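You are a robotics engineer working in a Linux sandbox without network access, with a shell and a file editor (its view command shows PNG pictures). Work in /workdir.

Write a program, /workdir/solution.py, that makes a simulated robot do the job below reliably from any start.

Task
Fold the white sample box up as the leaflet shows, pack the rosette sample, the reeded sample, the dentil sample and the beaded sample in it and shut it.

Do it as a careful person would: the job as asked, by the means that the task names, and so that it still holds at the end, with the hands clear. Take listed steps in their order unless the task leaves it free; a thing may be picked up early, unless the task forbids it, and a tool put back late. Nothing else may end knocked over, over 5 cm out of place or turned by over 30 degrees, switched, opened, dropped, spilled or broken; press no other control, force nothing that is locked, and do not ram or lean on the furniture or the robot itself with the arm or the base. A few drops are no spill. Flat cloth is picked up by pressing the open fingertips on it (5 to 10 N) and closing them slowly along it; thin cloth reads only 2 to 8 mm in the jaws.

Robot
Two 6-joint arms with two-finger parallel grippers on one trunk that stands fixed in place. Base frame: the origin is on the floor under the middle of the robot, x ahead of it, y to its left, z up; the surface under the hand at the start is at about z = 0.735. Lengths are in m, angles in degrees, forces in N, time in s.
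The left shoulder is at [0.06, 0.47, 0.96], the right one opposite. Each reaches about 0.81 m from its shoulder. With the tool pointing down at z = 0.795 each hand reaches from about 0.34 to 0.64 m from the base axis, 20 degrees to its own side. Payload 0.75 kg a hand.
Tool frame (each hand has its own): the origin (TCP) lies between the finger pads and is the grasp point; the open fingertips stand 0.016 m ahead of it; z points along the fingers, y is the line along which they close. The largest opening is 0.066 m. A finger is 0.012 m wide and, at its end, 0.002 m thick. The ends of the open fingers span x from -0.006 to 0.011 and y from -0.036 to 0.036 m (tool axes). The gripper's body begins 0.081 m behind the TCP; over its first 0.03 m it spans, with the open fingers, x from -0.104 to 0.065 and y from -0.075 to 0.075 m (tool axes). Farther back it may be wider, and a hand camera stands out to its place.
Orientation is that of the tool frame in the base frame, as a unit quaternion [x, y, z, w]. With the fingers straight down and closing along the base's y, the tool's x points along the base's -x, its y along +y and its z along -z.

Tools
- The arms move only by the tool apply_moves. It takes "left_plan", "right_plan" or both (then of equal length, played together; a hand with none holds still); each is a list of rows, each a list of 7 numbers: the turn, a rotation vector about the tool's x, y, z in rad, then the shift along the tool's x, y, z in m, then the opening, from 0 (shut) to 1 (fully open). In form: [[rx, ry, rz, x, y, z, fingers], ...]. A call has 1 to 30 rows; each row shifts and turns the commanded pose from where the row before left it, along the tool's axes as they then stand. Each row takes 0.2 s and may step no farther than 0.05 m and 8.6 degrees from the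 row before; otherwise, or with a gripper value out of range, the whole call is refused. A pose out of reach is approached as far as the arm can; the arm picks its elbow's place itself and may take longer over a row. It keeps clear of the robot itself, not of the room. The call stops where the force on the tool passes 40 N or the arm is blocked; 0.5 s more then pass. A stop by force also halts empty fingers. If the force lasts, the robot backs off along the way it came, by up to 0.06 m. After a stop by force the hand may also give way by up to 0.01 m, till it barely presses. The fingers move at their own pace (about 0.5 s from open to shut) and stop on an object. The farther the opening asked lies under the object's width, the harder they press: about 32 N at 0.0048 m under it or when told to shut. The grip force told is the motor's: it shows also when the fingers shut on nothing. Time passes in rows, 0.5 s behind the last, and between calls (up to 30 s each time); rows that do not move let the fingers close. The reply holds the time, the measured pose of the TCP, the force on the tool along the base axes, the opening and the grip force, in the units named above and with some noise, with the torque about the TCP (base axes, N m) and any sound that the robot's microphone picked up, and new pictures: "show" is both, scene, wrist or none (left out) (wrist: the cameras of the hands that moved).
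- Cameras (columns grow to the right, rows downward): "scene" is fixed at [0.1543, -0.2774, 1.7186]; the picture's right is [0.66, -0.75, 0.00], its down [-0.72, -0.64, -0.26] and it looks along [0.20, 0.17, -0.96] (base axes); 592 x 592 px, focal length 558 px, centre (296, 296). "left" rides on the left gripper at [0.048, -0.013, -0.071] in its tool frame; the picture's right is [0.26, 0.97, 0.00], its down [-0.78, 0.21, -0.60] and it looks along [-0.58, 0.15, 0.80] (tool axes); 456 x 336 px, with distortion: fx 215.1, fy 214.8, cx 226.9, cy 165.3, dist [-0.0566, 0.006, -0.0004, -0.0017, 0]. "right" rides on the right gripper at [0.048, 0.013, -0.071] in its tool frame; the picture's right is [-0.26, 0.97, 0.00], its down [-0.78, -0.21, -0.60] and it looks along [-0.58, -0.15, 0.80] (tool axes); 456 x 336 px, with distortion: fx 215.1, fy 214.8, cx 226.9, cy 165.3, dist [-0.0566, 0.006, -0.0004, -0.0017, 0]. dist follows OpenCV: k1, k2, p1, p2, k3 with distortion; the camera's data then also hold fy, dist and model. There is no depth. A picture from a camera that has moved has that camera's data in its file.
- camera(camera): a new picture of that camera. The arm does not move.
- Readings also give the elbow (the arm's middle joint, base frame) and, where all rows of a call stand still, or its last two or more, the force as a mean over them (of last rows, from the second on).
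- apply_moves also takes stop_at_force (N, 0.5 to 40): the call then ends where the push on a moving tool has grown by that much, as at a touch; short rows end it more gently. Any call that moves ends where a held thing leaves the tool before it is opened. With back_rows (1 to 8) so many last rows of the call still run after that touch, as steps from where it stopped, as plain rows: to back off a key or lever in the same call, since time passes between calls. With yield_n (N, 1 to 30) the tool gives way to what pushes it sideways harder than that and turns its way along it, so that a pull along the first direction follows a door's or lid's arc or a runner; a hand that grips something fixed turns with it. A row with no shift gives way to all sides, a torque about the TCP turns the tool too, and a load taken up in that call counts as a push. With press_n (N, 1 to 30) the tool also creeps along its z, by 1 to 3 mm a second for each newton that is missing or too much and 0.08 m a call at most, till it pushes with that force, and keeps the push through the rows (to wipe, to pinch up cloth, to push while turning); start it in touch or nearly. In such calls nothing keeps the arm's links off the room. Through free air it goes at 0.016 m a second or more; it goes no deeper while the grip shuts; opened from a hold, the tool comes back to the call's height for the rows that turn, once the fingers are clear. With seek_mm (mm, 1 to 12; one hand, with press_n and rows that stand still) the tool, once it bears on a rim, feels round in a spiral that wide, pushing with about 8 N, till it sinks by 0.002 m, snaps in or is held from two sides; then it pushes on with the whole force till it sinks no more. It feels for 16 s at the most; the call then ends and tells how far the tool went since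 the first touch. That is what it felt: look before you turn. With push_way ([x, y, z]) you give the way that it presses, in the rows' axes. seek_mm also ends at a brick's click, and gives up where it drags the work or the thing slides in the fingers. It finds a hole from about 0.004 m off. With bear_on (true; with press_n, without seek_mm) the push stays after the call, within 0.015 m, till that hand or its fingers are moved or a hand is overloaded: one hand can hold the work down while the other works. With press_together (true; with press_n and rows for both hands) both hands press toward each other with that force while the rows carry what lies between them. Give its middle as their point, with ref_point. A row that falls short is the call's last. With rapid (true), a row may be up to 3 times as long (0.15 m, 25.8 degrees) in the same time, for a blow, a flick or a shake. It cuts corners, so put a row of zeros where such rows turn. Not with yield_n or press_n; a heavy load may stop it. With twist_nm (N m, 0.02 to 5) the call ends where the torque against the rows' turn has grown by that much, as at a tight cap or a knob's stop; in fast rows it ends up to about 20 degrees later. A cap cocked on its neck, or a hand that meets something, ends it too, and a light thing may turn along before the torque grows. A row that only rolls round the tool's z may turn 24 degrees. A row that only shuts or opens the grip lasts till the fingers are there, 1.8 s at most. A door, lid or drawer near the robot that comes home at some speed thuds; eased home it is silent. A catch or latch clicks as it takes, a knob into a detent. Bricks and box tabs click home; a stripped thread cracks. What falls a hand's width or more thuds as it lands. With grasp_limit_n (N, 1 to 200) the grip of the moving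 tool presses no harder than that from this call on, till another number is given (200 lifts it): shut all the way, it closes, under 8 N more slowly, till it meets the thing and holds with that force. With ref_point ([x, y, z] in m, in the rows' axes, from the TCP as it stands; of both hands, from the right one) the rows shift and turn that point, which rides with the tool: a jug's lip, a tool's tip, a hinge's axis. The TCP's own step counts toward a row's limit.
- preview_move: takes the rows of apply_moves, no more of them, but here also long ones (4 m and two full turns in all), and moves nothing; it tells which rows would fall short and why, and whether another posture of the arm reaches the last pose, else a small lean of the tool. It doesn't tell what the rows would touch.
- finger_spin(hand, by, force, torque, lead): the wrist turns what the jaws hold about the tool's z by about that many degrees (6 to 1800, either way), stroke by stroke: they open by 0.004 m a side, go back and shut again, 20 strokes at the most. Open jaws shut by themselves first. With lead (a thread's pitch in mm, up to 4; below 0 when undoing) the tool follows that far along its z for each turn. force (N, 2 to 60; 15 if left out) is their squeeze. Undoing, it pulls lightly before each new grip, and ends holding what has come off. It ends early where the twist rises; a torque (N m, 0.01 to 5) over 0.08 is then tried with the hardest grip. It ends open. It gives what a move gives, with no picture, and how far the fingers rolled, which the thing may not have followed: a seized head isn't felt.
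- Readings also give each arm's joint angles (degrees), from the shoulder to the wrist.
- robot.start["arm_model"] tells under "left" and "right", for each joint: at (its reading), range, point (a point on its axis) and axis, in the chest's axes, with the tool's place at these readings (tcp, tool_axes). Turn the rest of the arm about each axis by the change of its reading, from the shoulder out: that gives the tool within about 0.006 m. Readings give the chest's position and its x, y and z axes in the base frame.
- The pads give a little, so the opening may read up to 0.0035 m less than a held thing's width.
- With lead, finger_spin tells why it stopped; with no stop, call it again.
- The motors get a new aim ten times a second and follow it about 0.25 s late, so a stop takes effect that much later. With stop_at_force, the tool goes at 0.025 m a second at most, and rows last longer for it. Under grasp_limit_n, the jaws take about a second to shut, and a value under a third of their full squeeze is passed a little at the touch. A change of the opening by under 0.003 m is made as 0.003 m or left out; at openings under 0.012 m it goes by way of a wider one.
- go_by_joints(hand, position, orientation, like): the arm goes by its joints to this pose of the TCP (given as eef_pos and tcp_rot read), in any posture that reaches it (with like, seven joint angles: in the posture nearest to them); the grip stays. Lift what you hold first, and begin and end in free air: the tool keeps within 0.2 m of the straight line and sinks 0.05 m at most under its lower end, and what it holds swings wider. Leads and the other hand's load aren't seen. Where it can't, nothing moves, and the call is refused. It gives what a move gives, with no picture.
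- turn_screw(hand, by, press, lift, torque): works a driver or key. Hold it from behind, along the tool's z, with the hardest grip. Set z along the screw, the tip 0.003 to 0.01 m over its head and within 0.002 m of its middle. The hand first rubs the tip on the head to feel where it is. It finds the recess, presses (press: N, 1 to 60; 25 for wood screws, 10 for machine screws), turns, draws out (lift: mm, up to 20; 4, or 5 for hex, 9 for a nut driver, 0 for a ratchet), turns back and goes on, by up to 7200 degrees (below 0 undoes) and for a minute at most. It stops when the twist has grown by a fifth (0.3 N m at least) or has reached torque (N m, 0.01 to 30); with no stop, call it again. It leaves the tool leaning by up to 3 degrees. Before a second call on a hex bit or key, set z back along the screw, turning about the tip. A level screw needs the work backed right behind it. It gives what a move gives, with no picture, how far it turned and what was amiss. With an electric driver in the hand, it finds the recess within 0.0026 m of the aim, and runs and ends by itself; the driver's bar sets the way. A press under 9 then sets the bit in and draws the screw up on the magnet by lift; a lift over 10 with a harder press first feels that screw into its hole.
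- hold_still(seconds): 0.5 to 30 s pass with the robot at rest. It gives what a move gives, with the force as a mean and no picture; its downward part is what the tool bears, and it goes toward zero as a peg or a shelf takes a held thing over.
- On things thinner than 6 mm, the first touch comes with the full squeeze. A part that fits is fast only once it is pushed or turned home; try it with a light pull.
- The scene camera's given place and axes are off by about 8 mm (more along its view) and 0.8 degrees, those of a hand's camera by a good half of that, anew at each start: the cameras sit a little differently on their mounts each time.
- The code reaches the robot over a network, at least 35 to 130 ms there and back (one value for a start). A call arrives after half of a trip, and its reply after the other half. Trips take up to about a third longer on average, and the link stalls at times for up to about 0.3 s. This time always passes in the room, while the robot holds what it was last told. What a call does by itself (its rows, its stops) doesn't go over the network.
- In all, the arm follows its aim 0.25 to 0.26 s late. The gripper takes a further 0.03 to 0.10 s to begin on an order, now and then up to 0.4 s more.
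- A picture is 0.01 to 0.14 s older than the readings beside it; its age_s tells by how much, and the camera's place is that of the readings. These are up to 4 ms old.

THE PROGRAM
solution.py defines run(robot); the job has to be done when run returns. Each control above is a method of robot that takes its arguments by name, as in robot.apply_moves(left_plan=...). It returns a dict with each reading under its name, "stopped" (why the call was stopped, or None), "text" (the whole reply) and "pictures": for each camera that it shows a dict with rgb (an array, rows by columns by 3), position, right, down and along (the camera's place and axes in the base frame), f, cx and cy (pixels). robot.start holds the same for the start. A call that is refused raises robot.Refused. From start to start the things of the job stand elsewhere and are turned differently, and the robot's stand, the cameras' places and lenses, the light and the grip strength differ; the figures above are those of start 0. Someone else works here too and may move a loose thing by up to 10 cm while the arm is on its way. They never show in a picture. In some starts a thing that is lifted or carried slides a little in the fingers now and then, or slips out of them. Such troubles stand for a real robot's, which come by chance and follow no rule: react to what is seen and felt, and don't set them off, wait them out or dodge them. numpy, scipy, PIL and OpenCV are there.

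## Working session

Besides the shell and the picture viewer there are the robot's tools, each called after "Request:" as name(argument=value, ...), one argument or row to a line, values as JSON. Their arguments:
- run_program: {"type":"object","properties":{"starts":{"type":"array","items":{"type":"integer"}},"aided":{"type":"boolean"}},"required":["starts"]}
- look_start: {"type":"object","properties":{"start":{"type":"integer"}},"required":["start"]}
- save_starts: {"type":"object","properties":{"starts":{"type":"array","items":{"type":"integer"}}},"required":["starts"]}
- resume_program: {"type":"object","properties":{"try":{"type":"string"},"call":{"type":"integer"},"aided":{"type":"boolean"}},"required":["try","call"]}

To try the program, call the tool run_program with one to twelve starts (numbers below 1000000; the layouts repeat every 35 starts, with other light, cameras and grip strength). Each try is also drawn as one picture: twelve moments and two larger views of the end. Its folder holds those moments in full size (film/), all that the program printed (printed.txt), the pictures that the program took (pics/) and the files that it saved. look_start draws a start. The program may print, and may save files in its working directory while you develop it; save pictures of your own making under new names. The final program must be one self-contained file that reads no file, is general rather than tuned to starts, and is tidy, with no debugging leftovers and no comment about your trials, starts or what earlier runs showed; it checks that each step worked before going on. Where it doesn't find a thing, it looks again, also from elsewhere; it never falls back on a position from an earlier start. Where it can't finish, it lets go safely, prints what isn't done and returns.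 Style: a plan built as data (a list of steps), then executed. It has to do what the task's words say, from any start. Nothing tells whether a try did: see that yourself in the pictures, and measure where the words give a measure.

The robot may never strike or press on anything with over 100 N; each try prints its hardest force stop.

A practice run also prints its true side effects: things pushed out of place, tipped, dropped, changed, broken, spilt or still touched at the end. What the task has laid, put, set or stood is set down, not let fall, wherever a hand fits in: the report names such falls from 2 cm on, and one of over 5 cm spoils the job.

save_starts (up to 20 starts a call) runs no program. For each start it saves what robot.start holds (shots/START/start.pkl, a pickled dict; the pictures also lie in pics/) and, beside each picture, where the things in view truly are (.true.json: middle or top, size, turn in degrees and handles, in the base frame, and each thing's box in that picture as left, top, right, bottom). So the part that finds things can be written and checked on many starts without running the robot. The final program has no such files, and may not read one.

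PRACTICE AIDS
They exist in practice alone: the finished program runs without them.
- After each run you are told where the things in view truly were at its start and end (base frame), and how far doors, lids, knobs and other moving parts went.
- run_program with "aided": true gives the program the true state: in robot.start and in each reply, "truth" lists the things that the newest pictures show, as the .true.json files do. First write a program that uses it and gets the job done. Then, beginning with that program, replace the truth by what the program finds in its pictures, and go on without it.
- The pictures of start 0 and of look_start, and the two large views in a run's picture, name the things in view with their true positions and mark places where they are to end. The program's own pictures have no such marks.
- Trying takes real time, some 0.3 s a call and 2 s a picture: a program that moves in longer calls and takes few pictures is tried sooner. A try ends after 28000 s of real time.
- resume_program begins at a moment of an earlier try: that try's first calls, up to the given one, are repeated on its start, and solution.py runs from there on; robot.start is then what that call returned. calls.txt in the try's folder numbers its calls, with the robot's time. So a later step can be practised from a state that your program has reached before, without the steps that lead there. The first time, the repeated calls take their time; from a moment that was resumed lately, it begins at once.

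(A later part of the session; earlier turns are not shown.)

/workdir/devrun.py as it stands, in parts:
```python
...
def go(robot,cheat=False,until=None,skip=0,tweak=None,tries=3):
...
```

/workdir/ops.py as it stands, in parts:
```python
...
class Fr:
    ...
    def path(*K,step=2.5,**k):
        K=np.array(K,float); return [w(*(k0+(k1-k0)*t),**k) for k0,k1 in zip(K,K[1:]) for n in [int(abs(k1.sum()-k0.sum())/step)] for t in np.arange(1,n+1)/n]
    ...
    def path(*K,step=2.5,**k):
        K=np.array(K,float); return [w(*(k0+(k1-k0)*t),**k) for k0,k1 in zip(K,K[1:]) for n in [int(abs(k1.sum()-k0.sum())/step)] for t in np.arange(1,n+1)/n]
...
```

View /workdir/runs/055_start154/film.png

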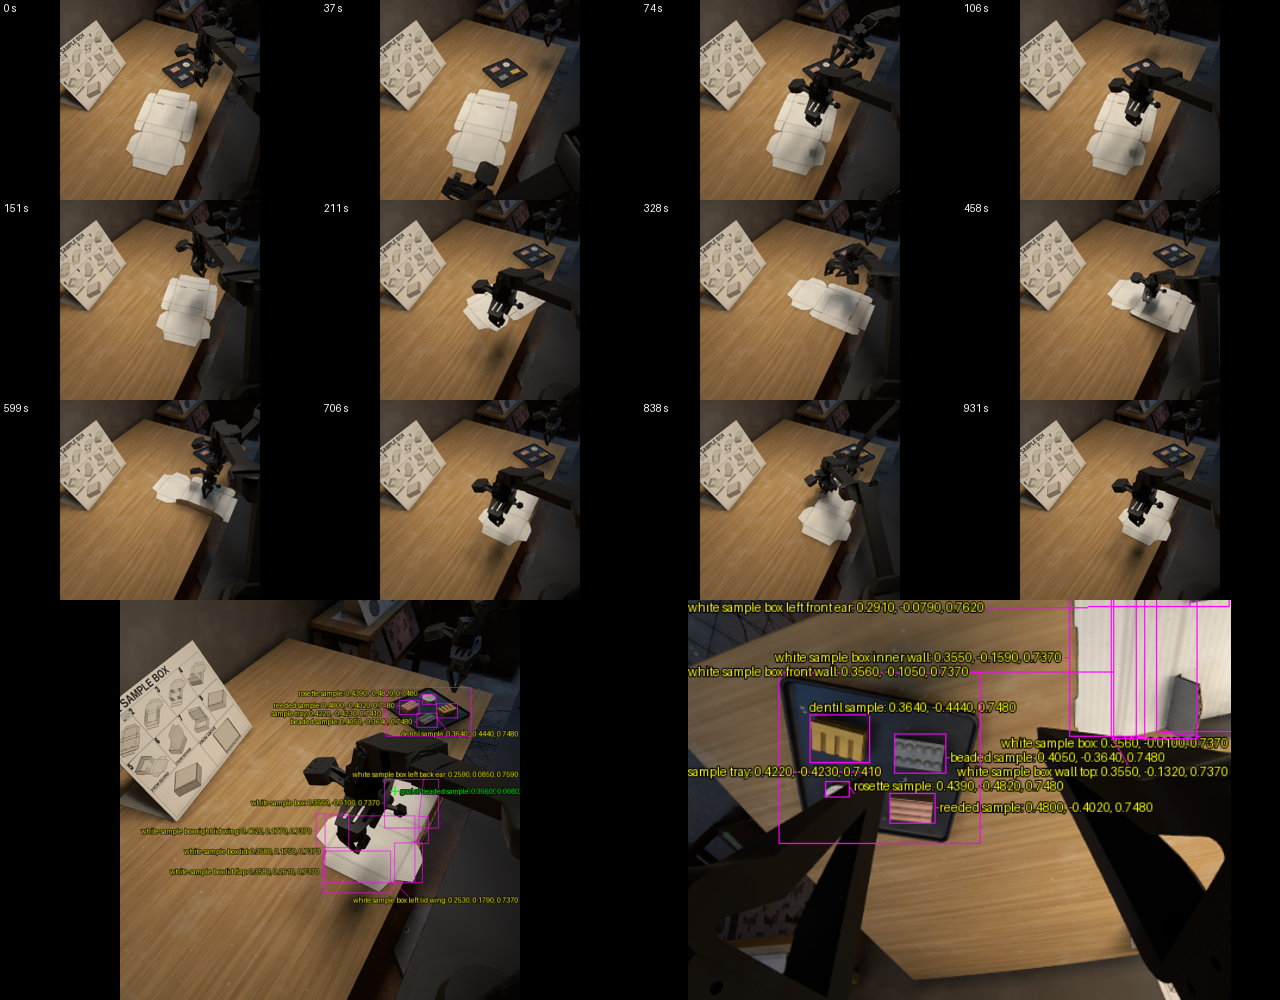

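```bash
cd /workdir; cat > solution.py <<'E'
import sys,os; sys.path.insert(0,'/workdir')
import devrun
def run(robot):
    k=int(os.path.basename(os.getcwd()).split('start')[1].split('_')[0])
    devrun.go(robot,cheat=False,until={154:11,174:16}.get(k))
E
cat src/d_calib.py; cat src/b_box.py
```

```text
class Calibration:
    """Finds the errors of the arms and the cameras' seats from pictures of the flat blank."""

    # How large a hand's unknowns may be: joint zeros, shift and tilt of the foot, the same of the camera.
    SPREAD = np.repeat([0.03, 0.03, 0.003, 0.007, 0.004, 0.007], 3)

    def __init__(self, hands):
        self.hands, self.errors, self.shots, self.poses = hands, np.zeros(36), [], []
        self.solve()

    def begin(self, box):
        """Start a series of pictures during which the blank lies still."""
        self.poses.append(box.pose)

    def add(self, view):
        """Take a picture into the fit, if it shows the blank well."""
        box = Box(*self.poses[-1])
        box = search_box(view, box, (0.066, 9), (0.006, 3))[0]
        fit = fit_box([view], box, camera_slack=(0.01, 0.05), box_slack=(1e-5, 1e-3), reach=10)
        if fit.matched < 100 or fit.agreement < 0.8:
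            return False
        spread = np.linalg.inv(4 * fit.information[:6, :6] + np.eye(6)) + np.diag([0.0003] * 3 + [0.0006] * 3) ** 2
        self.shots.append((view, fit, np.linalg.cholesky(np.linalg.inv(spread)).T, len(self.poses) - 1))
        self.solve()
        return True

    def unpack(self, state):
        """The true arm and the camera's error for each hand, and the blank's pose in each series."""
        errors = state[:36].reshape(2, 18) * self.SPREAD
        return ({hand: (hand.arm.corrected(error), error[12:]) for hand, error in zip(self.hands, errors)},
                state[36:].reshape(-1, 3))

    def misses(self, state):
        (arms, poses), rows = self.unpack(state), [state[:36]]
        for view, fit, weight, series in self.shots:
            camera, box = view.calibrated(*arms[view.hand]), Box(*poses[series])
            turn = yawed(box.yaw - fit.box.yaw)
            seen = box.at(0, 0) + turn @ (fit.camera.place - fit.box.at(0, 0))
            rows.append(weight @ np.append(seen - camera.place, rotvec(turn @ fit.camera.axes @ camera.axes.T)))
        return np.concatenate(rows)

    def solve(self):
        """Set the hands' errors and the blank's poses; returns how badly each picture fits."""
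        state = np.concatenate([self.errors, *self.poses])
        jacobian = approx_fprime(state, self.misses, 1e-5)
        for _ in range(4):
            state = state - np.linalg.lstsq(jacobian, self.misses(state), rcond=None)[0]
        arms, poses = self.unpack(state)
        for hand in self.hands:
            hand.true, hand.mount = arms[hand]
        self.errors, self.poses = state[:36], list(poses)
        return (self.misses(state)[36:].reshape(-1, 6) ** 2).sum(axis=1)


# -------------------------------------------------------------------------------- the things

TRAY, TRAY_FLOOR = np.array([0.21, 0.20, 0.012]), 0.004
BLOCK, DISC = np.array([0.056, 0.036, 0.018]), np.array([0.044, 0.044, 0.017])

# A tint is the log of green over red and of blue over red, against the table's. A slot is a place (u, v).
Sample = namedtuple("Sample", "size rounded tint slot")
SAMPLES = {
    "rosette": Sample(DISC, True, (0.23, 0.58), (-0.046, 0.036)),
    "reeded": Sample(BLOCK, False, (-0.05, 0.22), (0.047, 0.031)),
    "dentil": Sample(BLOCK, False, (0.05, -0.17), (-0.047, -0.022)),
    "beaded": Sample(BLOCK, False, (0.28, 0.72), (0.005, -0.023)),
}

SIDE, EAR, FRONT, BACK, LID, WING, FLAP = 0.0916, 0.068, -0.0715, 0.0717, 0.1184, 0.087, 0.252
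FOLD, INNER = -0.1187, -0.1252      # the two hinges along the top of the front wall
SIDES = {1: "right", -1: "left"}

Panel = namedtuple("Panel", "parent outward hinge outline")


def cut_blank():
    """The panels of the flat blank: which way and how far out each hinge lies, and the outline."""
    def whole(*half):
        return np.vstack([half, np.array(half)[::-1] * [-1, 1]])

    panels = {
        "base": Panel(None, None, None, whole((0.0917, -0.0725), (0.0917, 0.0727))),
        "front wall": Panel("base", (0, -1), -FRONT, whole((0.0917, -0.1197), (0.0917, -0.0705))),
        "wall top": Panel("front wall", (0, -1), -FOLD, whole((0.0888, -0.1264), (0.0888, -0.1175))),
        "inner wall": Panel("wall top", (0, -1), -INNER, whole(
            (0.0332, -0.1707), (0.0342, -0.1737), (0.067, -0.1737), (0.068, -0.1707), (0.0863, -0.1707),
            (0.0888, -0.124))),
        "back wall": Panel("base", (0, 1), BACK, whole((0.0917, 0.0707), (0.0917, 0.1192))),
        "lid": Panel("back wall", (0, 1), LID, whole((0.0879, 0.1172), (0.0879, 0.253))),
        "lid flap": Panel("lid", (0, 1), FLAP, whole((0.0825, 0.251), (0.0712, 0.2911))),
    }
    for sign, side in SIDES.items():
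        def half(*corners):
            return (np.array(corners) * [sign, 1])[::sign]

        panels[f"{side} side"] = Panel("base", (sign, 0), SIDE, half(
            (0.0905, -0.069), (0.1388, -0.069), (0.1388, 0.069), (0.0905, 0.069)))
        panels[f"{side} front ear"] = Panel(f"{side} side", (0, -1), EAR, half(
            (0.0949, -0.067), (0.0949, -0.1283), (0.1269, -0.1283), (0.137, -0.108), (0.137, -0.067)))
        panels[f"{side} back ear"] = Panel(f"{side} side", (0, 1), EAR, half(
            (0.0949, 0.067), (0.137, 0.067), (0.137, 0.103), (0.1269, 0.1231), (0.0949, 0.1231)))
        panels[f"{side} lid wing"] = Panel("lid", (sign, 0), WING, half(
            (0.086, 0.1247), (0.0955, 0.1272), (0.1031, 0.1322), (0.1105, 0.1406), (0.1172, 0.1507),
            (0.1263, 0.1679), (0.1263, 0.2307), (0.086, 0.2462)))
    return panels


def dotted(outline, gap=0.003):
    """Points along an outline, each with the way that the outline runs there."""
    points, ways = [], []
    for start, end in zip(outline, np.roll(outline, -1, axis=0)):
        length = np.linalg.norm(end - start)
        count = int(np.ceil(length / gap))
        points.append(start + np.outer((np.arange(count) + 0.5) / count, end - start))
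        ways.append(np.tile((end - start) / length, (count, 1)))
    return np.vstack(points), np.vstack(ways)


PANELS = cut_blank()
DOTS = [dotted(panel.outline) for panel in PANELS.values()]
RIM, RIM_WAY = (np.vstack(part) for part in zip(*DOTS))
RIM_PANEL = np.concatenate([np.full(len(points), i) for i, (points, _) in enumerate(DOTS)])
SHADED_BY_LID = np.array([name == "base" or name.endswith(("side", "ear", "wing")) for name in PANELS])[RIM_PANEL]


def share_of_top(curl):
    """The two creases along the front wall's top bend together; this much of it falls to the first."""
    return np.interp(curl, [18, 120, 180], [0, 45, 90])


@dataclass(frozen=True)
class Box:
    """Where the box stands and how far each hinge is folded; the inner wall's angle is to the front wall."""
    x: float = 0.0
    y: float = 0.0
    yaw: float = 0.0
    angles: dict = field(default_factory=dict)

    def __getitem__(self, hinge):
        return self.angles.get(hinge, 0.0)

    def folded(self, angles):
        return replace(self, angles={**self.angles, **angles})

    def placed(self, pose):
        return Box(*pose, self.angles)

    @property
    def pose(self):
        return np.array([self.x, self.y, self.yaw])

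    @property
    def is_shut(self):
        return self["back wall"] > 80 and self["back wall"] + self["lid"] > 165

    def way(self, u, v, z=0.0):
        """A direction of the box's frame, in the base frame."""
        return yawed(self.yaw) @ [u, v, z]

    def at(self, u, v, z=0.0):
        return np.array([self.x, self.y, TABLE]) + self.way(u, v, z)

    def surrounds(self, point):
        u, v, _ = yawed(-self.yaw) @ (point - self.at(0, 0))
        return abs(u) < SIDE and FRONT < v < BACK

    def frames(self):
        """For each panel the turn and shift that take its middle plane from the blank to its place."""
        frames = {"base": (yawed(self.yaw), self.at(0, 0, CARD / 2))}
        top = share_of_top(self["inner wall"])
        bent = self.folded({"wall top": top, "inner wall": self["inner wall"] - top})
        for name, panel in list(PANELS.items())[1:]:
            (turn, shift), outward = frames[panel.parent], np.append(panel.outward, 0)
            own = spin((outward[1], -outward[0], 0), np.radians(bent[name]))
            frames[name] = turn @ own, shift + turn @ (outward - own @ outward) * panel.hinge
        return frames

    def rim(self, eye):
        """Points round each panel as an eye sees it, the way that the rim runs there, and which panels
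        show an outer face that no light from above reaches."""
        turns, shifts = (np.array(part) for part in zip(*self.frames().values()))
        facing = np.sign(((eye - shifts) * turns[:, :, 2]).sum(axis=1))
        normals = turns[:, :, 2] * facing[:, None]
        points, ways = (np.einsum("nij,nj->ni", turns[RIM_PANEL, :, :2], flat) for flat in (RIM, RIM_WAY))
        points, ways = points + shifts[RIM_PANEL], ways * facing[RIM_PANEL, None]
        outward = np.cross(ways, normals[RIM_PANEL])
        lit_edge = (outward[:, 2] > 0.5) & ((outward * (eye - points)).sum(axis=1) > 0)
        points = points + normals[RIM_PANEL] * np.where(lit_edge, -CARD / 2, CARD / 2)[:, None]
        if self["back wall"] + self["lid"] > 160:
            points[SHADED_BY_LID] = self.at(0, 0, 0.045)
        return points, ways, (facing < 0) & (normals[:, 2] < 0.3)
```

Request:
run_program(
  starts=[154,174],
  aided=true,
)

```text
start 154: the program ran to its end; ended at 869 s after 419 calls; force stops 0; side effects: sample tray was pushed out of place; sample box inner is still touched; picture: runs/056_start154/film.png
truly, at the start (base frame, m): white sample box middle [0.454, 0.181, 0.736], turned 14.0 degrees; rosette sample middle [0.535, -0.224, 0.748], turned 63.0 degrees; white sample box inside top [0.454, 0.183, 0.738], turned 14.0 degrees; reeded sample middle [0.575, -0.143, 0.748], turned 67.0 degrees; dentil sample middle [0.46, -0.186, 0.748], turned 58.0 degrees; beaded sample middle [0.5, -0.106, 0.748], turned 66.0 degrees; white sample box left side middle [0.342, 0.153, 0.736], turned to 0.0 degrees (shut 90.0, open 0.0); white sample box left front ear middle [0.366, 0.059, 0.736], turned to -0.0 degrees (shut 90.0, open 0.0); white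 sample box left back ear middle [0.32, 0.245, 0.736], turned to 0.0 degrees (shut 90.0, open 0.0); sample tray middle [0.517, -0.165, 0.741], turned 63.0 degrees; white sample box front wall middle [0.477, 0.089, 0.736], turned to -0.0 degrees (shut 90.0, open 0.0); white sample box wall top middle [0.483, 0.063, 0.736], turned to -0.0 degrees (shut 90.0, open 0.0); white sample box inner wall middle [0.49, 0.037, 0.736], turned to 0.0 degrees (shut 90.0, open 0.0); white sample box back wall middle [0.431, 0.274, 0.736], turned to -0.0 degrees (shut 90.0, open 0.0); white sample box left lid wing middle [0.307, 0.339, 0.736], turned to 0.0 degrees (shut 90.0, open 0.0); white sample box right side middle [0.566, 0.209, 0.736], turned to 0.0 degrees (shut 90.0, open 0.0)
truly, at the end (base frame, m): white sample box middle [0.359, -0.008, 0.737], turned 0.0 degrees; rosette sample middle [0.445, -0.477, 0.748], turned 63.0 degrees; white sample box inside top [0.359, -0.006, 0.738], turned 0.0 degrees; reeded sample middle [0.485, -0.397, 0.748], turned 67.0 degrees; dentil sample middle [0.37, -0.44, 0.748], turned 58.0 degrees; white sample box inner wall middle [0.359, -0.156, 0.736], turned to 0.5 degrees (shut 90.0, open 0.0); white sample box wall top middle [0.359, -0.13, 0.736], turned to -0.5 degrees (shut 90.0, open 0.0); white sample box front wall middle [0.359, -0.103, 0.736], turned to 0.1 degrees (shut 90.0, open 0.0); white sample box left back ear middle [0.291, 0.061, 0.763], turned to 87.3 degrees (shut 90.0, open 0.0); white sample box right front ear middle [0.423, -0.077, 0.762], turned to 87.7 degrees (shut 90.0, open 0.0); white sample box left side middle [0.265, -0.008, 0.76], turned to 84.1 degrees (shut 90.0, open 0.0); white sample box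 back wall middle [0.358, 0.087, 0.737], turned to -0.2 degrees (shut 90.0, open 0.0); white sample box left front ear middle [0.294, -0.078, 0.763], turned to 87.3 degrees (shut 90.0, open 0.0); white sample box right back ear middle [0.425, 0.062, 0.762], turned to 87.5 degrees (shut 90.0, open 0.0); white sample box lid middle [0.358, 0.177, 0.736], turned to 0.2 degrees (shut 90.0, open 0.0); white sample box left lid wing middle [0.253, 0.18, 0.737], turned to 0.6 degrees (shut 90.0, open 0.0)
truly, parts that move: white sample box left side turns from 90 (shut) to 0 (open) degrees: 0 at the start, 0 to 144.5 on the way, 84.1 at the end; white sample box left front ear turns from 90 (shut) to 0 (open) degrees: -0 at the start, -23.1 to 146.5 on the way, 87.3 at the end; white sample box left back ear turns from 90 (shut) to 0 (open) degrees: 0 at the start, -23.1 to 146.4 on the way, 87.3 at the end; white sample box front wall turns from 90 (shut) to 0 (open) degrees: -0 at the start, -0.4 to 0.4 on the way, 0.1 at the end; white sample box wall top turns from 90 (shut) to 0 (open) degrees: -0 at the start, -0.5 to 0.3 on the way, -0.5 at the end; white sample box inner wall turns from 90 (shut) to 0 (open) degrees: 0 at the start, 0 to 0.7 on the way, 0.5 at the end; white sample box back wall turns from 90 (shut) to 0 (open) degrees: -0 at the start, -0.7 to 0.6 on the way, -0.2 at the end; white sample box left lid wing turns from 90 (shut) to 0 (open) degrees: 0 at the start, 0 to 0.8 on the way, 0.6 at the end

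start 174: the program ran to its end; ended at 1051 s after 515 calls; force stops 1, the hardest at 40 N; side effects: sample tray was pushed out of place; picture: runs/056_start174/film.png
truly, at the start (base frame, m): white sample box middle [0.356, 0.064, 0.736], turned -63.0 degrees; rosette sample middle [0.442, -0.222, 0.748], turned -91.0 degrees; white sample box inside top [0.358, 0.065, 0.738], turned -63.0 degrees; reeded sample middle [0.44, -0.312, 0.748], turned -87.0 degrees; dentil sample middle [0.526, -0.224, 0.748], turned -96.0 degrees; beaded sample middle [0.524, -0.314, 0.748], turned -88.0 degrees; white sample box front wall middle [0.271, 0.021, 0.736], turned to -0.0 degrees (shut 90.0, open 0.0); white sample box right side middle [0.408, -0.039, 0.736], turned to 0.0 degrees (shut 90.0, open 0.0); white sample box back wall middle [0.441, 0.107, 0.736], turned to -0.0 degrees (shut 90.0, open 0.0); white sample box wall top middle [0.247, 0.009, 0.736], turned to -0.0 degrees (shut 90.0, open 0.0); white sample box right front ear middle [0.321, -0.082, 0.736], turned to -0.0 degrees (shut 90.0, open 0.0); white sample box left side middle [0.304, 0.167, 0.736], turned to 0.0 degrees (shut 90.0, open 0.0); white sample box right back ear middle [0.492, 0.004, 0.736], turned to 0.0 degrees (shut 90.0, open 0.0); white sample box inner wall middle [0.224, -0.003, 0.736], turned to -0.0 degrees (shut 90.0, open 0.0); white sample box left front ear middle [0.217, 0.123, 0.736], turned to -0.0 degrees (shut 90.0, open 0.0); white sample box left back ear middle [0.389, 0.209, 0.736], turned to 0.0 degrees (shut 90.0, open 0.0)
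truly, at the end (base frame, m): white sample box middle [0.368, -0.007, 0.737], turned -1.0 degrees; rosette sample middle [0.392, -0.378, 0.748], turned -91.0 degrees; white sample box inside top [0.368, -0.006, 0.738], turned -1.0 degrees; reeded sample middle [0.39, -0.469, 0.748], turned -87.0 degrees; dentil sample middle [0.476, -0.381, 0.748], turned -96.0 degrees; beaded sample middle [0.474, -0.47, 0.748], turned -88.0 degrees; white sample box wall top middle [0.367, -0.076, 0.783], turned to 90.6 degrees (shut 90.0, open 0.0); white sample box lid flap middle [0.372, 0.263, 0.737], turned to 0.0 degrees (shut 90.0, open 0.0); white sample box front wall middle [0.367, -0.079, 0.76], turned to 89.4 degrees (shut 90.0, open 0.0); white sample box right front ear middle [0.43, -0.077, 0.76], turned to 89.6 degrees (shut 90.0, open 0.0); white sample box inner wall middle [0.367, -0.072, 0.76], turned to 88.5 degrees (shut 90.0, open 0.0); white sample box left front ear middle [0.305, -0.075, 0.76], turned to 89.6 degrees (shut 90.0, open 0.0); white sample box lid middle [0.37, 0.178, 0.737], turned to -0.0 degrees (shut 90.0, open 0.0); white sample box left lid wing middle [0.266, 0.182, 0.737], turned to 0.2 degrees (shut 90.0, open 0.0); white sample box right side middle [0.46, -0.009, 0.76], turned to 89.7 degrees (shut 90.0, open 0.0); white sample box right lid wing middle [0.475, 0.179, 0.737], turned to 0.2 degrees (shut 90.0, open 0.0)
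truly, parts that move: white sample box front wall turns from 90 (shut) to 0 (open) degrees: -0 at the start, -1 to 90.6 on the way, 89.4 at the end; white sample box right side turns from 90 (shut) to 0 (open) degrees: 0 at the start, 0 to 146.4 on the way, 89.7 at the end; white sample box back wall turns from 90 (shut) to 0 (open) degrees: -0 at the start, -0.9 to 0.3 on the way, -0 at the end; white sample box wall top turns from 90 (shut) to 0 (open) degrees: -0 at the start, -1.1 to 97.7 on the way, 90.6 at the end; white sample box right front ear turns from 90 (shut) to 0 (open) degrees: -0 at the start, -27.9 to 147.5 on the way, 89.6 at the end; white sample box left side turns from 90 (shut) to 0 (open) degrees: 0 at the start, 0 to 145.9 on the way, 89.4 at the end; white sample box right back ear turns from 90 (shut) to 0 (open) degrees: 0 at the start, -27.9 to 148.2 on the way, 88 at the end; white sample box inner wall turns from 90 (shut) to 0 (open) degrees: -0 at the start, -0 to 109.4 on the way, 88.5 at the end
```

```bash
cd /workdir; grep -E '^==|TROUBLE|STOP|BAD|FAILED|FIND|CAL' runs/056_start154/log.txt | cut -c1-220; cat runs/056_start154/printed.txt; sed -n '/== 9 /,$p' runs/056_start154/log.txt | cut -c1-200
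```

```text
== 0 find the blank and calibrate the arms call 0 t0 real0
  FIND ['left', 'right', None] [437.7 190.8  13.6] ([0.454, 0.181, 0.736], 14.0)
  CAL [ 1.  1.  2.  0.  1.  0.  4. 11.  2.  9.  3. 10.] [452.8 177.2  13.8]
== 1 draw the tray aside call 44 t103 real113
== 2 lay the blank between the arms call 59 t127 real139
  CAL [ 1.  1.  3.  1.  1.  1.  3. 43.  2.  9.  2.  6.  1.  1.  3.  1.  3.  4.  1.  8.  7.  2.  3.] [324.2  35.9 -90.2]
== 3 start the left side call 199 t402 real467
== 4 start the right side call 225 t445 real532
== 5 fold up the left side call 265 t515 real625
== 6 fold up the right side call 298 t579 real720
== 7 fold in the right front ear call 332 t647 real811
== 8 fold in the left front ear call 370 t736 real905
== 9 fold in the right back ear call 382 t773 real953
== 10 fold in the left back ear call 404 t829 real1038
== end call 419 t868 real1103
== 9 fold in the right back ear call 382 t773 real953
383 park>park>travel:360 R e[-1.8  2.7 -0.5] F[11  8 -2] op66.0/0 | 
384 park>travel>lift:386 L e[ 0.4 -2.2  0.1] F[-1  1 -8] op0.0/9 | @=0.358,-0.009,0
385 park>park>travel:360 L e[ 0.3  1.1 -0.2] F[10 -7 -3] op65.8/0 | 
386 view_of>picture>travel:360 R e[1.3 0.4 3.4] F[-14 -22  -7] op66.0/0 | 
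387 look>view_of>picture:1011 | 
  SEE 388 n319 a0.97 0.355,-0.011,-0.1  err[ 0.1 -0.   0.1]
389 stage>press>travel:360 R e[ 1.  -0.6  1.1] F[-8 -7  5] op12.2/0 | 
390 fold_ear>stage>press:373 R e[0.7 0.7 1. ] F[-7 -6  7] op0.6/0 | 
391 fold_ear>stage>press:375 R e[1.5 1.2 0.4] F[-3 -4 17] op0.0/0 | @=0.358,-0.008,0
392 view_of>picture>travel:360 L e[-2.3  1.1 -0.2] F[-10  13  -3] op65.8/0 | @=0.359,-0.008,0
393 look>view_of>picture:1011 | 
  SEE 394 n327 a0.98 0.356,-0.011,-0.0  err[-0.2 -1.1  0.2]
395 roll_panel>grip>travel:360 L e[-0.6  1.7  0.9] F[ 1 -3  5] op39.4/0 | 
396 fold_ear>roll_panel>grip:1185 L e[ 0.3  1.7 -0.8] F[ 3 -3  5] op39.4/0 | 
397 roll_panel>grip>settle:342 L e[-0.3  1.9 -3. ] F[-11  12   3] op39.4/0 | 
398 roll_panel>grip>settle:342 L e[-0.6 -0.4 -1.1] F[-13  13   3] op39.4/0 | 
399 fold_ear>roll_panel>grip:1187 L e[ 0.3 -0.8 -1.1] F[-3  3  5] op2.4/9 | rs=89 rbe=-7
400 fold_ear>roll_panel:1355 L e[ 0.4  3.2 -1.1] F[-15  21   3] op2.4/9 | rs=90 rbe=146 @=0.358,-0.008,0
401 fold_ear>roll_panel:1357 | rbe=147 @=0.359,-0.008,0
402 fold_ear>roll_panel:1358 L e[ 0.9  1.  -1.2] F[ 15 -17  -5] op2.4/9 | rbe=88
403 fold_ear>roll_panel>let_go:1200 L e[ 1.1  1.  -1. ] F[  8 -10  -6] op16.3/0 | rs=86
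404 fold_ear>roll_panel>let_go:1201 L e[ 0.9  1.3 -0.6] F[ 0  0 -7] op16.3/0 | 
== 10 fold in the left back ear call 404 t829 real1038
405 view_of>picture>travel:360 L e[-0.6  0.2 -1.8] F[ 12 -14   0] op66.0/0 | 
406 look>view_of>picture:1011 | 
  SEE 407 n315 a0.97 0.356,-0.011,-0.1  err[-0.4 -1.   0.2]
408 roll_panel>grip>travel:360 L e[ 0.7  0.2 -1.8] F[0 0 4] op39.0/0 | 
409 fold_ear>roll_panel>grip:1185 L e[ 1.1 -0.5 -1.3] F[ 1 -3  5] op39.0/0 | 
410 roll_panel>grip>settle:342 L e[-1.1  1.  -2.8] F[  6 -13  -5] op39.0/0 | 
411 roll_panel>grip>settle:342 L e[-0.6 -1.  -1.4] F[-1 -2 -7] op39.0/0 | 
412 roll_panel>grip>settle:342 L e[ 0.8 -1.5  0.9] F[  5 -11  -7] op39.0/0 | 
413 roll_panel>grip>settle:342 L e[0.3 0.5 0.6] F[0 0 3] op39.0/0 | 
414 fold_ear>roll_panel>grip:1187 L e[-0.6  2.3 -1.5] F[ 2 -5  6] op2.5/7 | ls=89 lbe=-7
415 fold_ear>roll_panel:1355 L e[0.4 0.5 1.5] F[-7 15  2] op2.5/7 | lbe=145 iw=1 bw=-1 @=0.359,-0.008,0,t1
416 fold_ear>roll_panel:1357 | ls=90 lbe=146
417 fold_ear>roll_panel:1358 L e[1.1 0.2 0.6] F[  8 -15  -7] op2.5/6 | lbe=89
418 fold_ear>roll_panel>let_go:1200 L e[0.9 0.1 1.1] F[ 0  3 -5] op16.1/0 | ls=84 lbe=87 iw=0 bw=0 @=0.359,-0.008,0
419 fold_ear>roll_panel>let_go:1201 L e[ 0.7 -0.8  0.5] F[-1  1 -8] op16.1/0 | 
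== end call 419 t868 real1103
```

```bash
cd /workdir; grep -E '^==|TROUBLE|STOP|BAD|FAILED|FIND|CAL' runs/056_start174/log.txt | cut -c1-260; cat runs/056_start174/printed.txt; sed -n '/== 14 /,$p' runs/056_start174/log.txt | cut -c1-260
```

```text
== 0 find the blank and calibrate the arms call 0 t0 real0
  FIND ['left', 'right', None] [364.2  60.8 -62.5] ([0.356, 0.064, 0.736], -63.0)
  CAL [ 7. 18.  4.  2.  8.  4.  6.  8.  9.  6.  6. 13.] [344.8  60.9 -63.8]
== 1 draw the tray aside call 42 t99 real108
== 2 lay the blank between the arms call 58 t122 real133
  CAL [ 6. 35.  3.  1.  8.  7.  2.  4. 10.  9.  6. 37.  1.  7.  2.  5.  5.  5.  3.  8. 13.  1. 10.  6.] [326.5  37.9 -93. ]
== 3 start the left side call 131 t268 real292
== 4 start the right side call 176 t343 real387
224 start_side>start_fold>pinch_up:1298 R e[ 1.1 -0.4 -0.7] F[6 8 2] op48.1/0 | rs=6 @=0.342,-0.017,-90 STOP stopped in row 2 (right hand): the force on the tool passed its limit at 40 N (the readings are from after the
== 5 fold up the left side call 248 t467 real564
== 6 fold up the right side call 279 t528 real654
== 7 fold in the right front ear call 306 t589 real738
== 8 fold in the left front ear call 341 t671 real842
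== 9 fold in the right back ear call 355 t708 real887
== 10 fold in the left back ear call 379 t765 real959
== 11 start the front wall call 391 t800 real1022
== 12 loosen the front wall's creases call 421 t849 real1095
  SEE 448 n382 a0.99 0.357,-0.010,-0.2 inner wall=72 err[-0.1  0.5  0.8  5.3] BAD
== 13 stand the front wall up call 448 t902 real1173
  SEE 482 n516 a0.91 0.356,-0.009,-0.3 front wall=43 inner wall=149 err[-0.8 -1.5  0.6  1.3 87.4] BAD
== 14 roll the front wall over call 482 t975 real1296
486 roll_front:1429 R e[ 0.8 -0.3 -2. ] F[10 12  0] op30.7/1 | fw=89 rs=90 wt=96 rfe=90 ls=90 iw=36 lfe=90 STOP stopped in row 12 (right hand): the held thing left the tool; the commanded pose is now the measured one
== 15 lock the front wall's tabs call 492 t1008 real1363
  SEE 515 n590 a0.99 0.357,-0.010,-1.1 front wall=91 inner wall=80 err[  0.4  -1.    0.9   1.5 -99. ] BAD
== end call 515 t1051 real1428
== 14 roll the front wall over call 482 t975 real1296
483 roll_front>travel:360 R e[ 0.2 -0.1  1.1] F[-8 -5  6] op57.0/0 | 
484 roll_front:1429 R e[-0.7  0.6 -0.8] F[-9 -7  7] op45.1/0 | fw=52 wt=68 iw=25
485 roll_front:1429 R e[-0.3 -3.1 -1.8] F[-7 -8  6] op41.8/1 | fw=84 rs=88 wt=76 rfe=89 ls=87 iw=29 lfe=91
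486 roll_front:1429 R e[ 0.8 -0.3 -2. ] F[10 12  0] op30.7/1 | fw=89 rs=90 wt=96 rfe=90 ls=90 iw=36 lfe=90 STOP stopped in row 12 (right hand): the held thing left the tool; the commanded pose is now the measured one
487 roll_front:1429 L e[ 1.7 -2.2  0.9] F[-2  7 32] op0.0/18 R e[-0.6 -3.8 -2.4] F[-7 -6  3] op31.1/2 | fw=88 iw=38 @=0.368,-0.006,0
488 roll_front:1429 R e[-1.  -2.1  1.6] F[2 7 5] op20.7/2 | fw=89 wt=98 iw=58 @=0.368,-0.007,0
489 roll_front:1432 R e[-0.5 -1.8  2.3] F[-10 -12   6] op27.4/0 | fw=88 wt=96 iw=47
490 roll_front:1434 R e[-1.4 -1.6 -1.3] F[0 0 7] op27.0/2 | fw=90 wt=98 iw=59 @=0.369,-0.007,0
491 roll_front:1435 R e[-1.2  0.5  0.7] F[10 15 -9] op13.7/15 | fw=89 wt=72 iw=101 @=0.368,-0.007,0
492 roll_front:1437 | fw=90 wt=71 ls=89 iw=109 @=0.369,-0.007,0
== 15 lock the front wall's tabs call 492 t1008 real1363
493 lock_front:1455 R e[-0.1  0.2 -0.3] F[4 5 0] op8.1/24 | 
494 press>travel>lift:386 L e[-1.3  0.5 -4.7] F[ 0  1 -7] op0.0/19 | @=0.368,-0.008,0
495 press_tabs>press>travel:360 L e[-11.2   9.7  24. ] F[-6 14  1] op0.0/19 | wt=72
496 press_tabs>press>travel:360 L e[-3.3 -2.2 -3.2] F[-6 13  4] op0.0/19 | 
497 lock_front>press_tabs>press:373 L e[-2.5  0.3 -3. ] F[ 0 -2  4] op0.0/19 | @=0.368,-0.009,0
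498 press_tabs>press>settle:342 L e[ 0.3  0.4 -1.4] F[-1  2 -7] op0.0/19 | 
499 lock_front>press_tabs>press:375 L e[ 0.8 -0.3 -0.5] F[ 2 -8 29] op0.0/20 | bw=-1 wt=73 iw=107
500 lock_front>press_tabs:1446 R e[-0.8 -1.8 -0.8] F[10 12  0] op9.2/5 | bw=0 wt=89 iw=91 heard: click, click
501 lock_front>press_tabs:1447 | wt=90 iw=90 @=0.368,-0.009,-1
502 lock_front:1459 R e[-0.8 -2.7 -0.7] F[ 0  0 -2] op30.0/0 | iw=89
503 lock_front:1460 L e[ 0.9  0.9 -2.4] F[-4  6 31] op0.0/19 | fw=91 wt=91 iw=88
504 lock_front:1461 | fw=90
505 park>travel>lift:386 L e[ 1.4  2.9 -6. ] F[ 0  0 -8] op0.0/19 | fw=89 @=0.368,-0.007,-1
506 lock_front>park>travel:360 L e[-0.7 -0.4 -2.2] F[10 -8 -3] op65.9/0 | 
507 lock_front>park>start:403 | 
508 lock_front>let_go:1200 R e[ 0.3 -3.5 -0. ] F[ 7  7 -1] op59.9/0 | 
509 lock_front>let_go:1201 R e[-1.1 -4.8 -2.1] F[-1 -1 -6] op59.9/0 | 
510 view_of>picture>travel:360 R e[-1.9 -3.2 -2. ] F[10 12 -1] op65.9/0 | 
511 look>view_of>picture:1011 | 
513 view_of>picture>travel:360 R e[-0.7 -4.7 -0. ] F[15  9 -3] op65.9/0 | 
514 look>view_of>picture:1011 | 
  SEE 515 n590 a0.99 0.357,-0.010,-1.1 front wall=91 inner wall=80 err[  0.4  -1.    0.9   1.5 -99. ] BAD
== end call 515 t1051 real1428
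```

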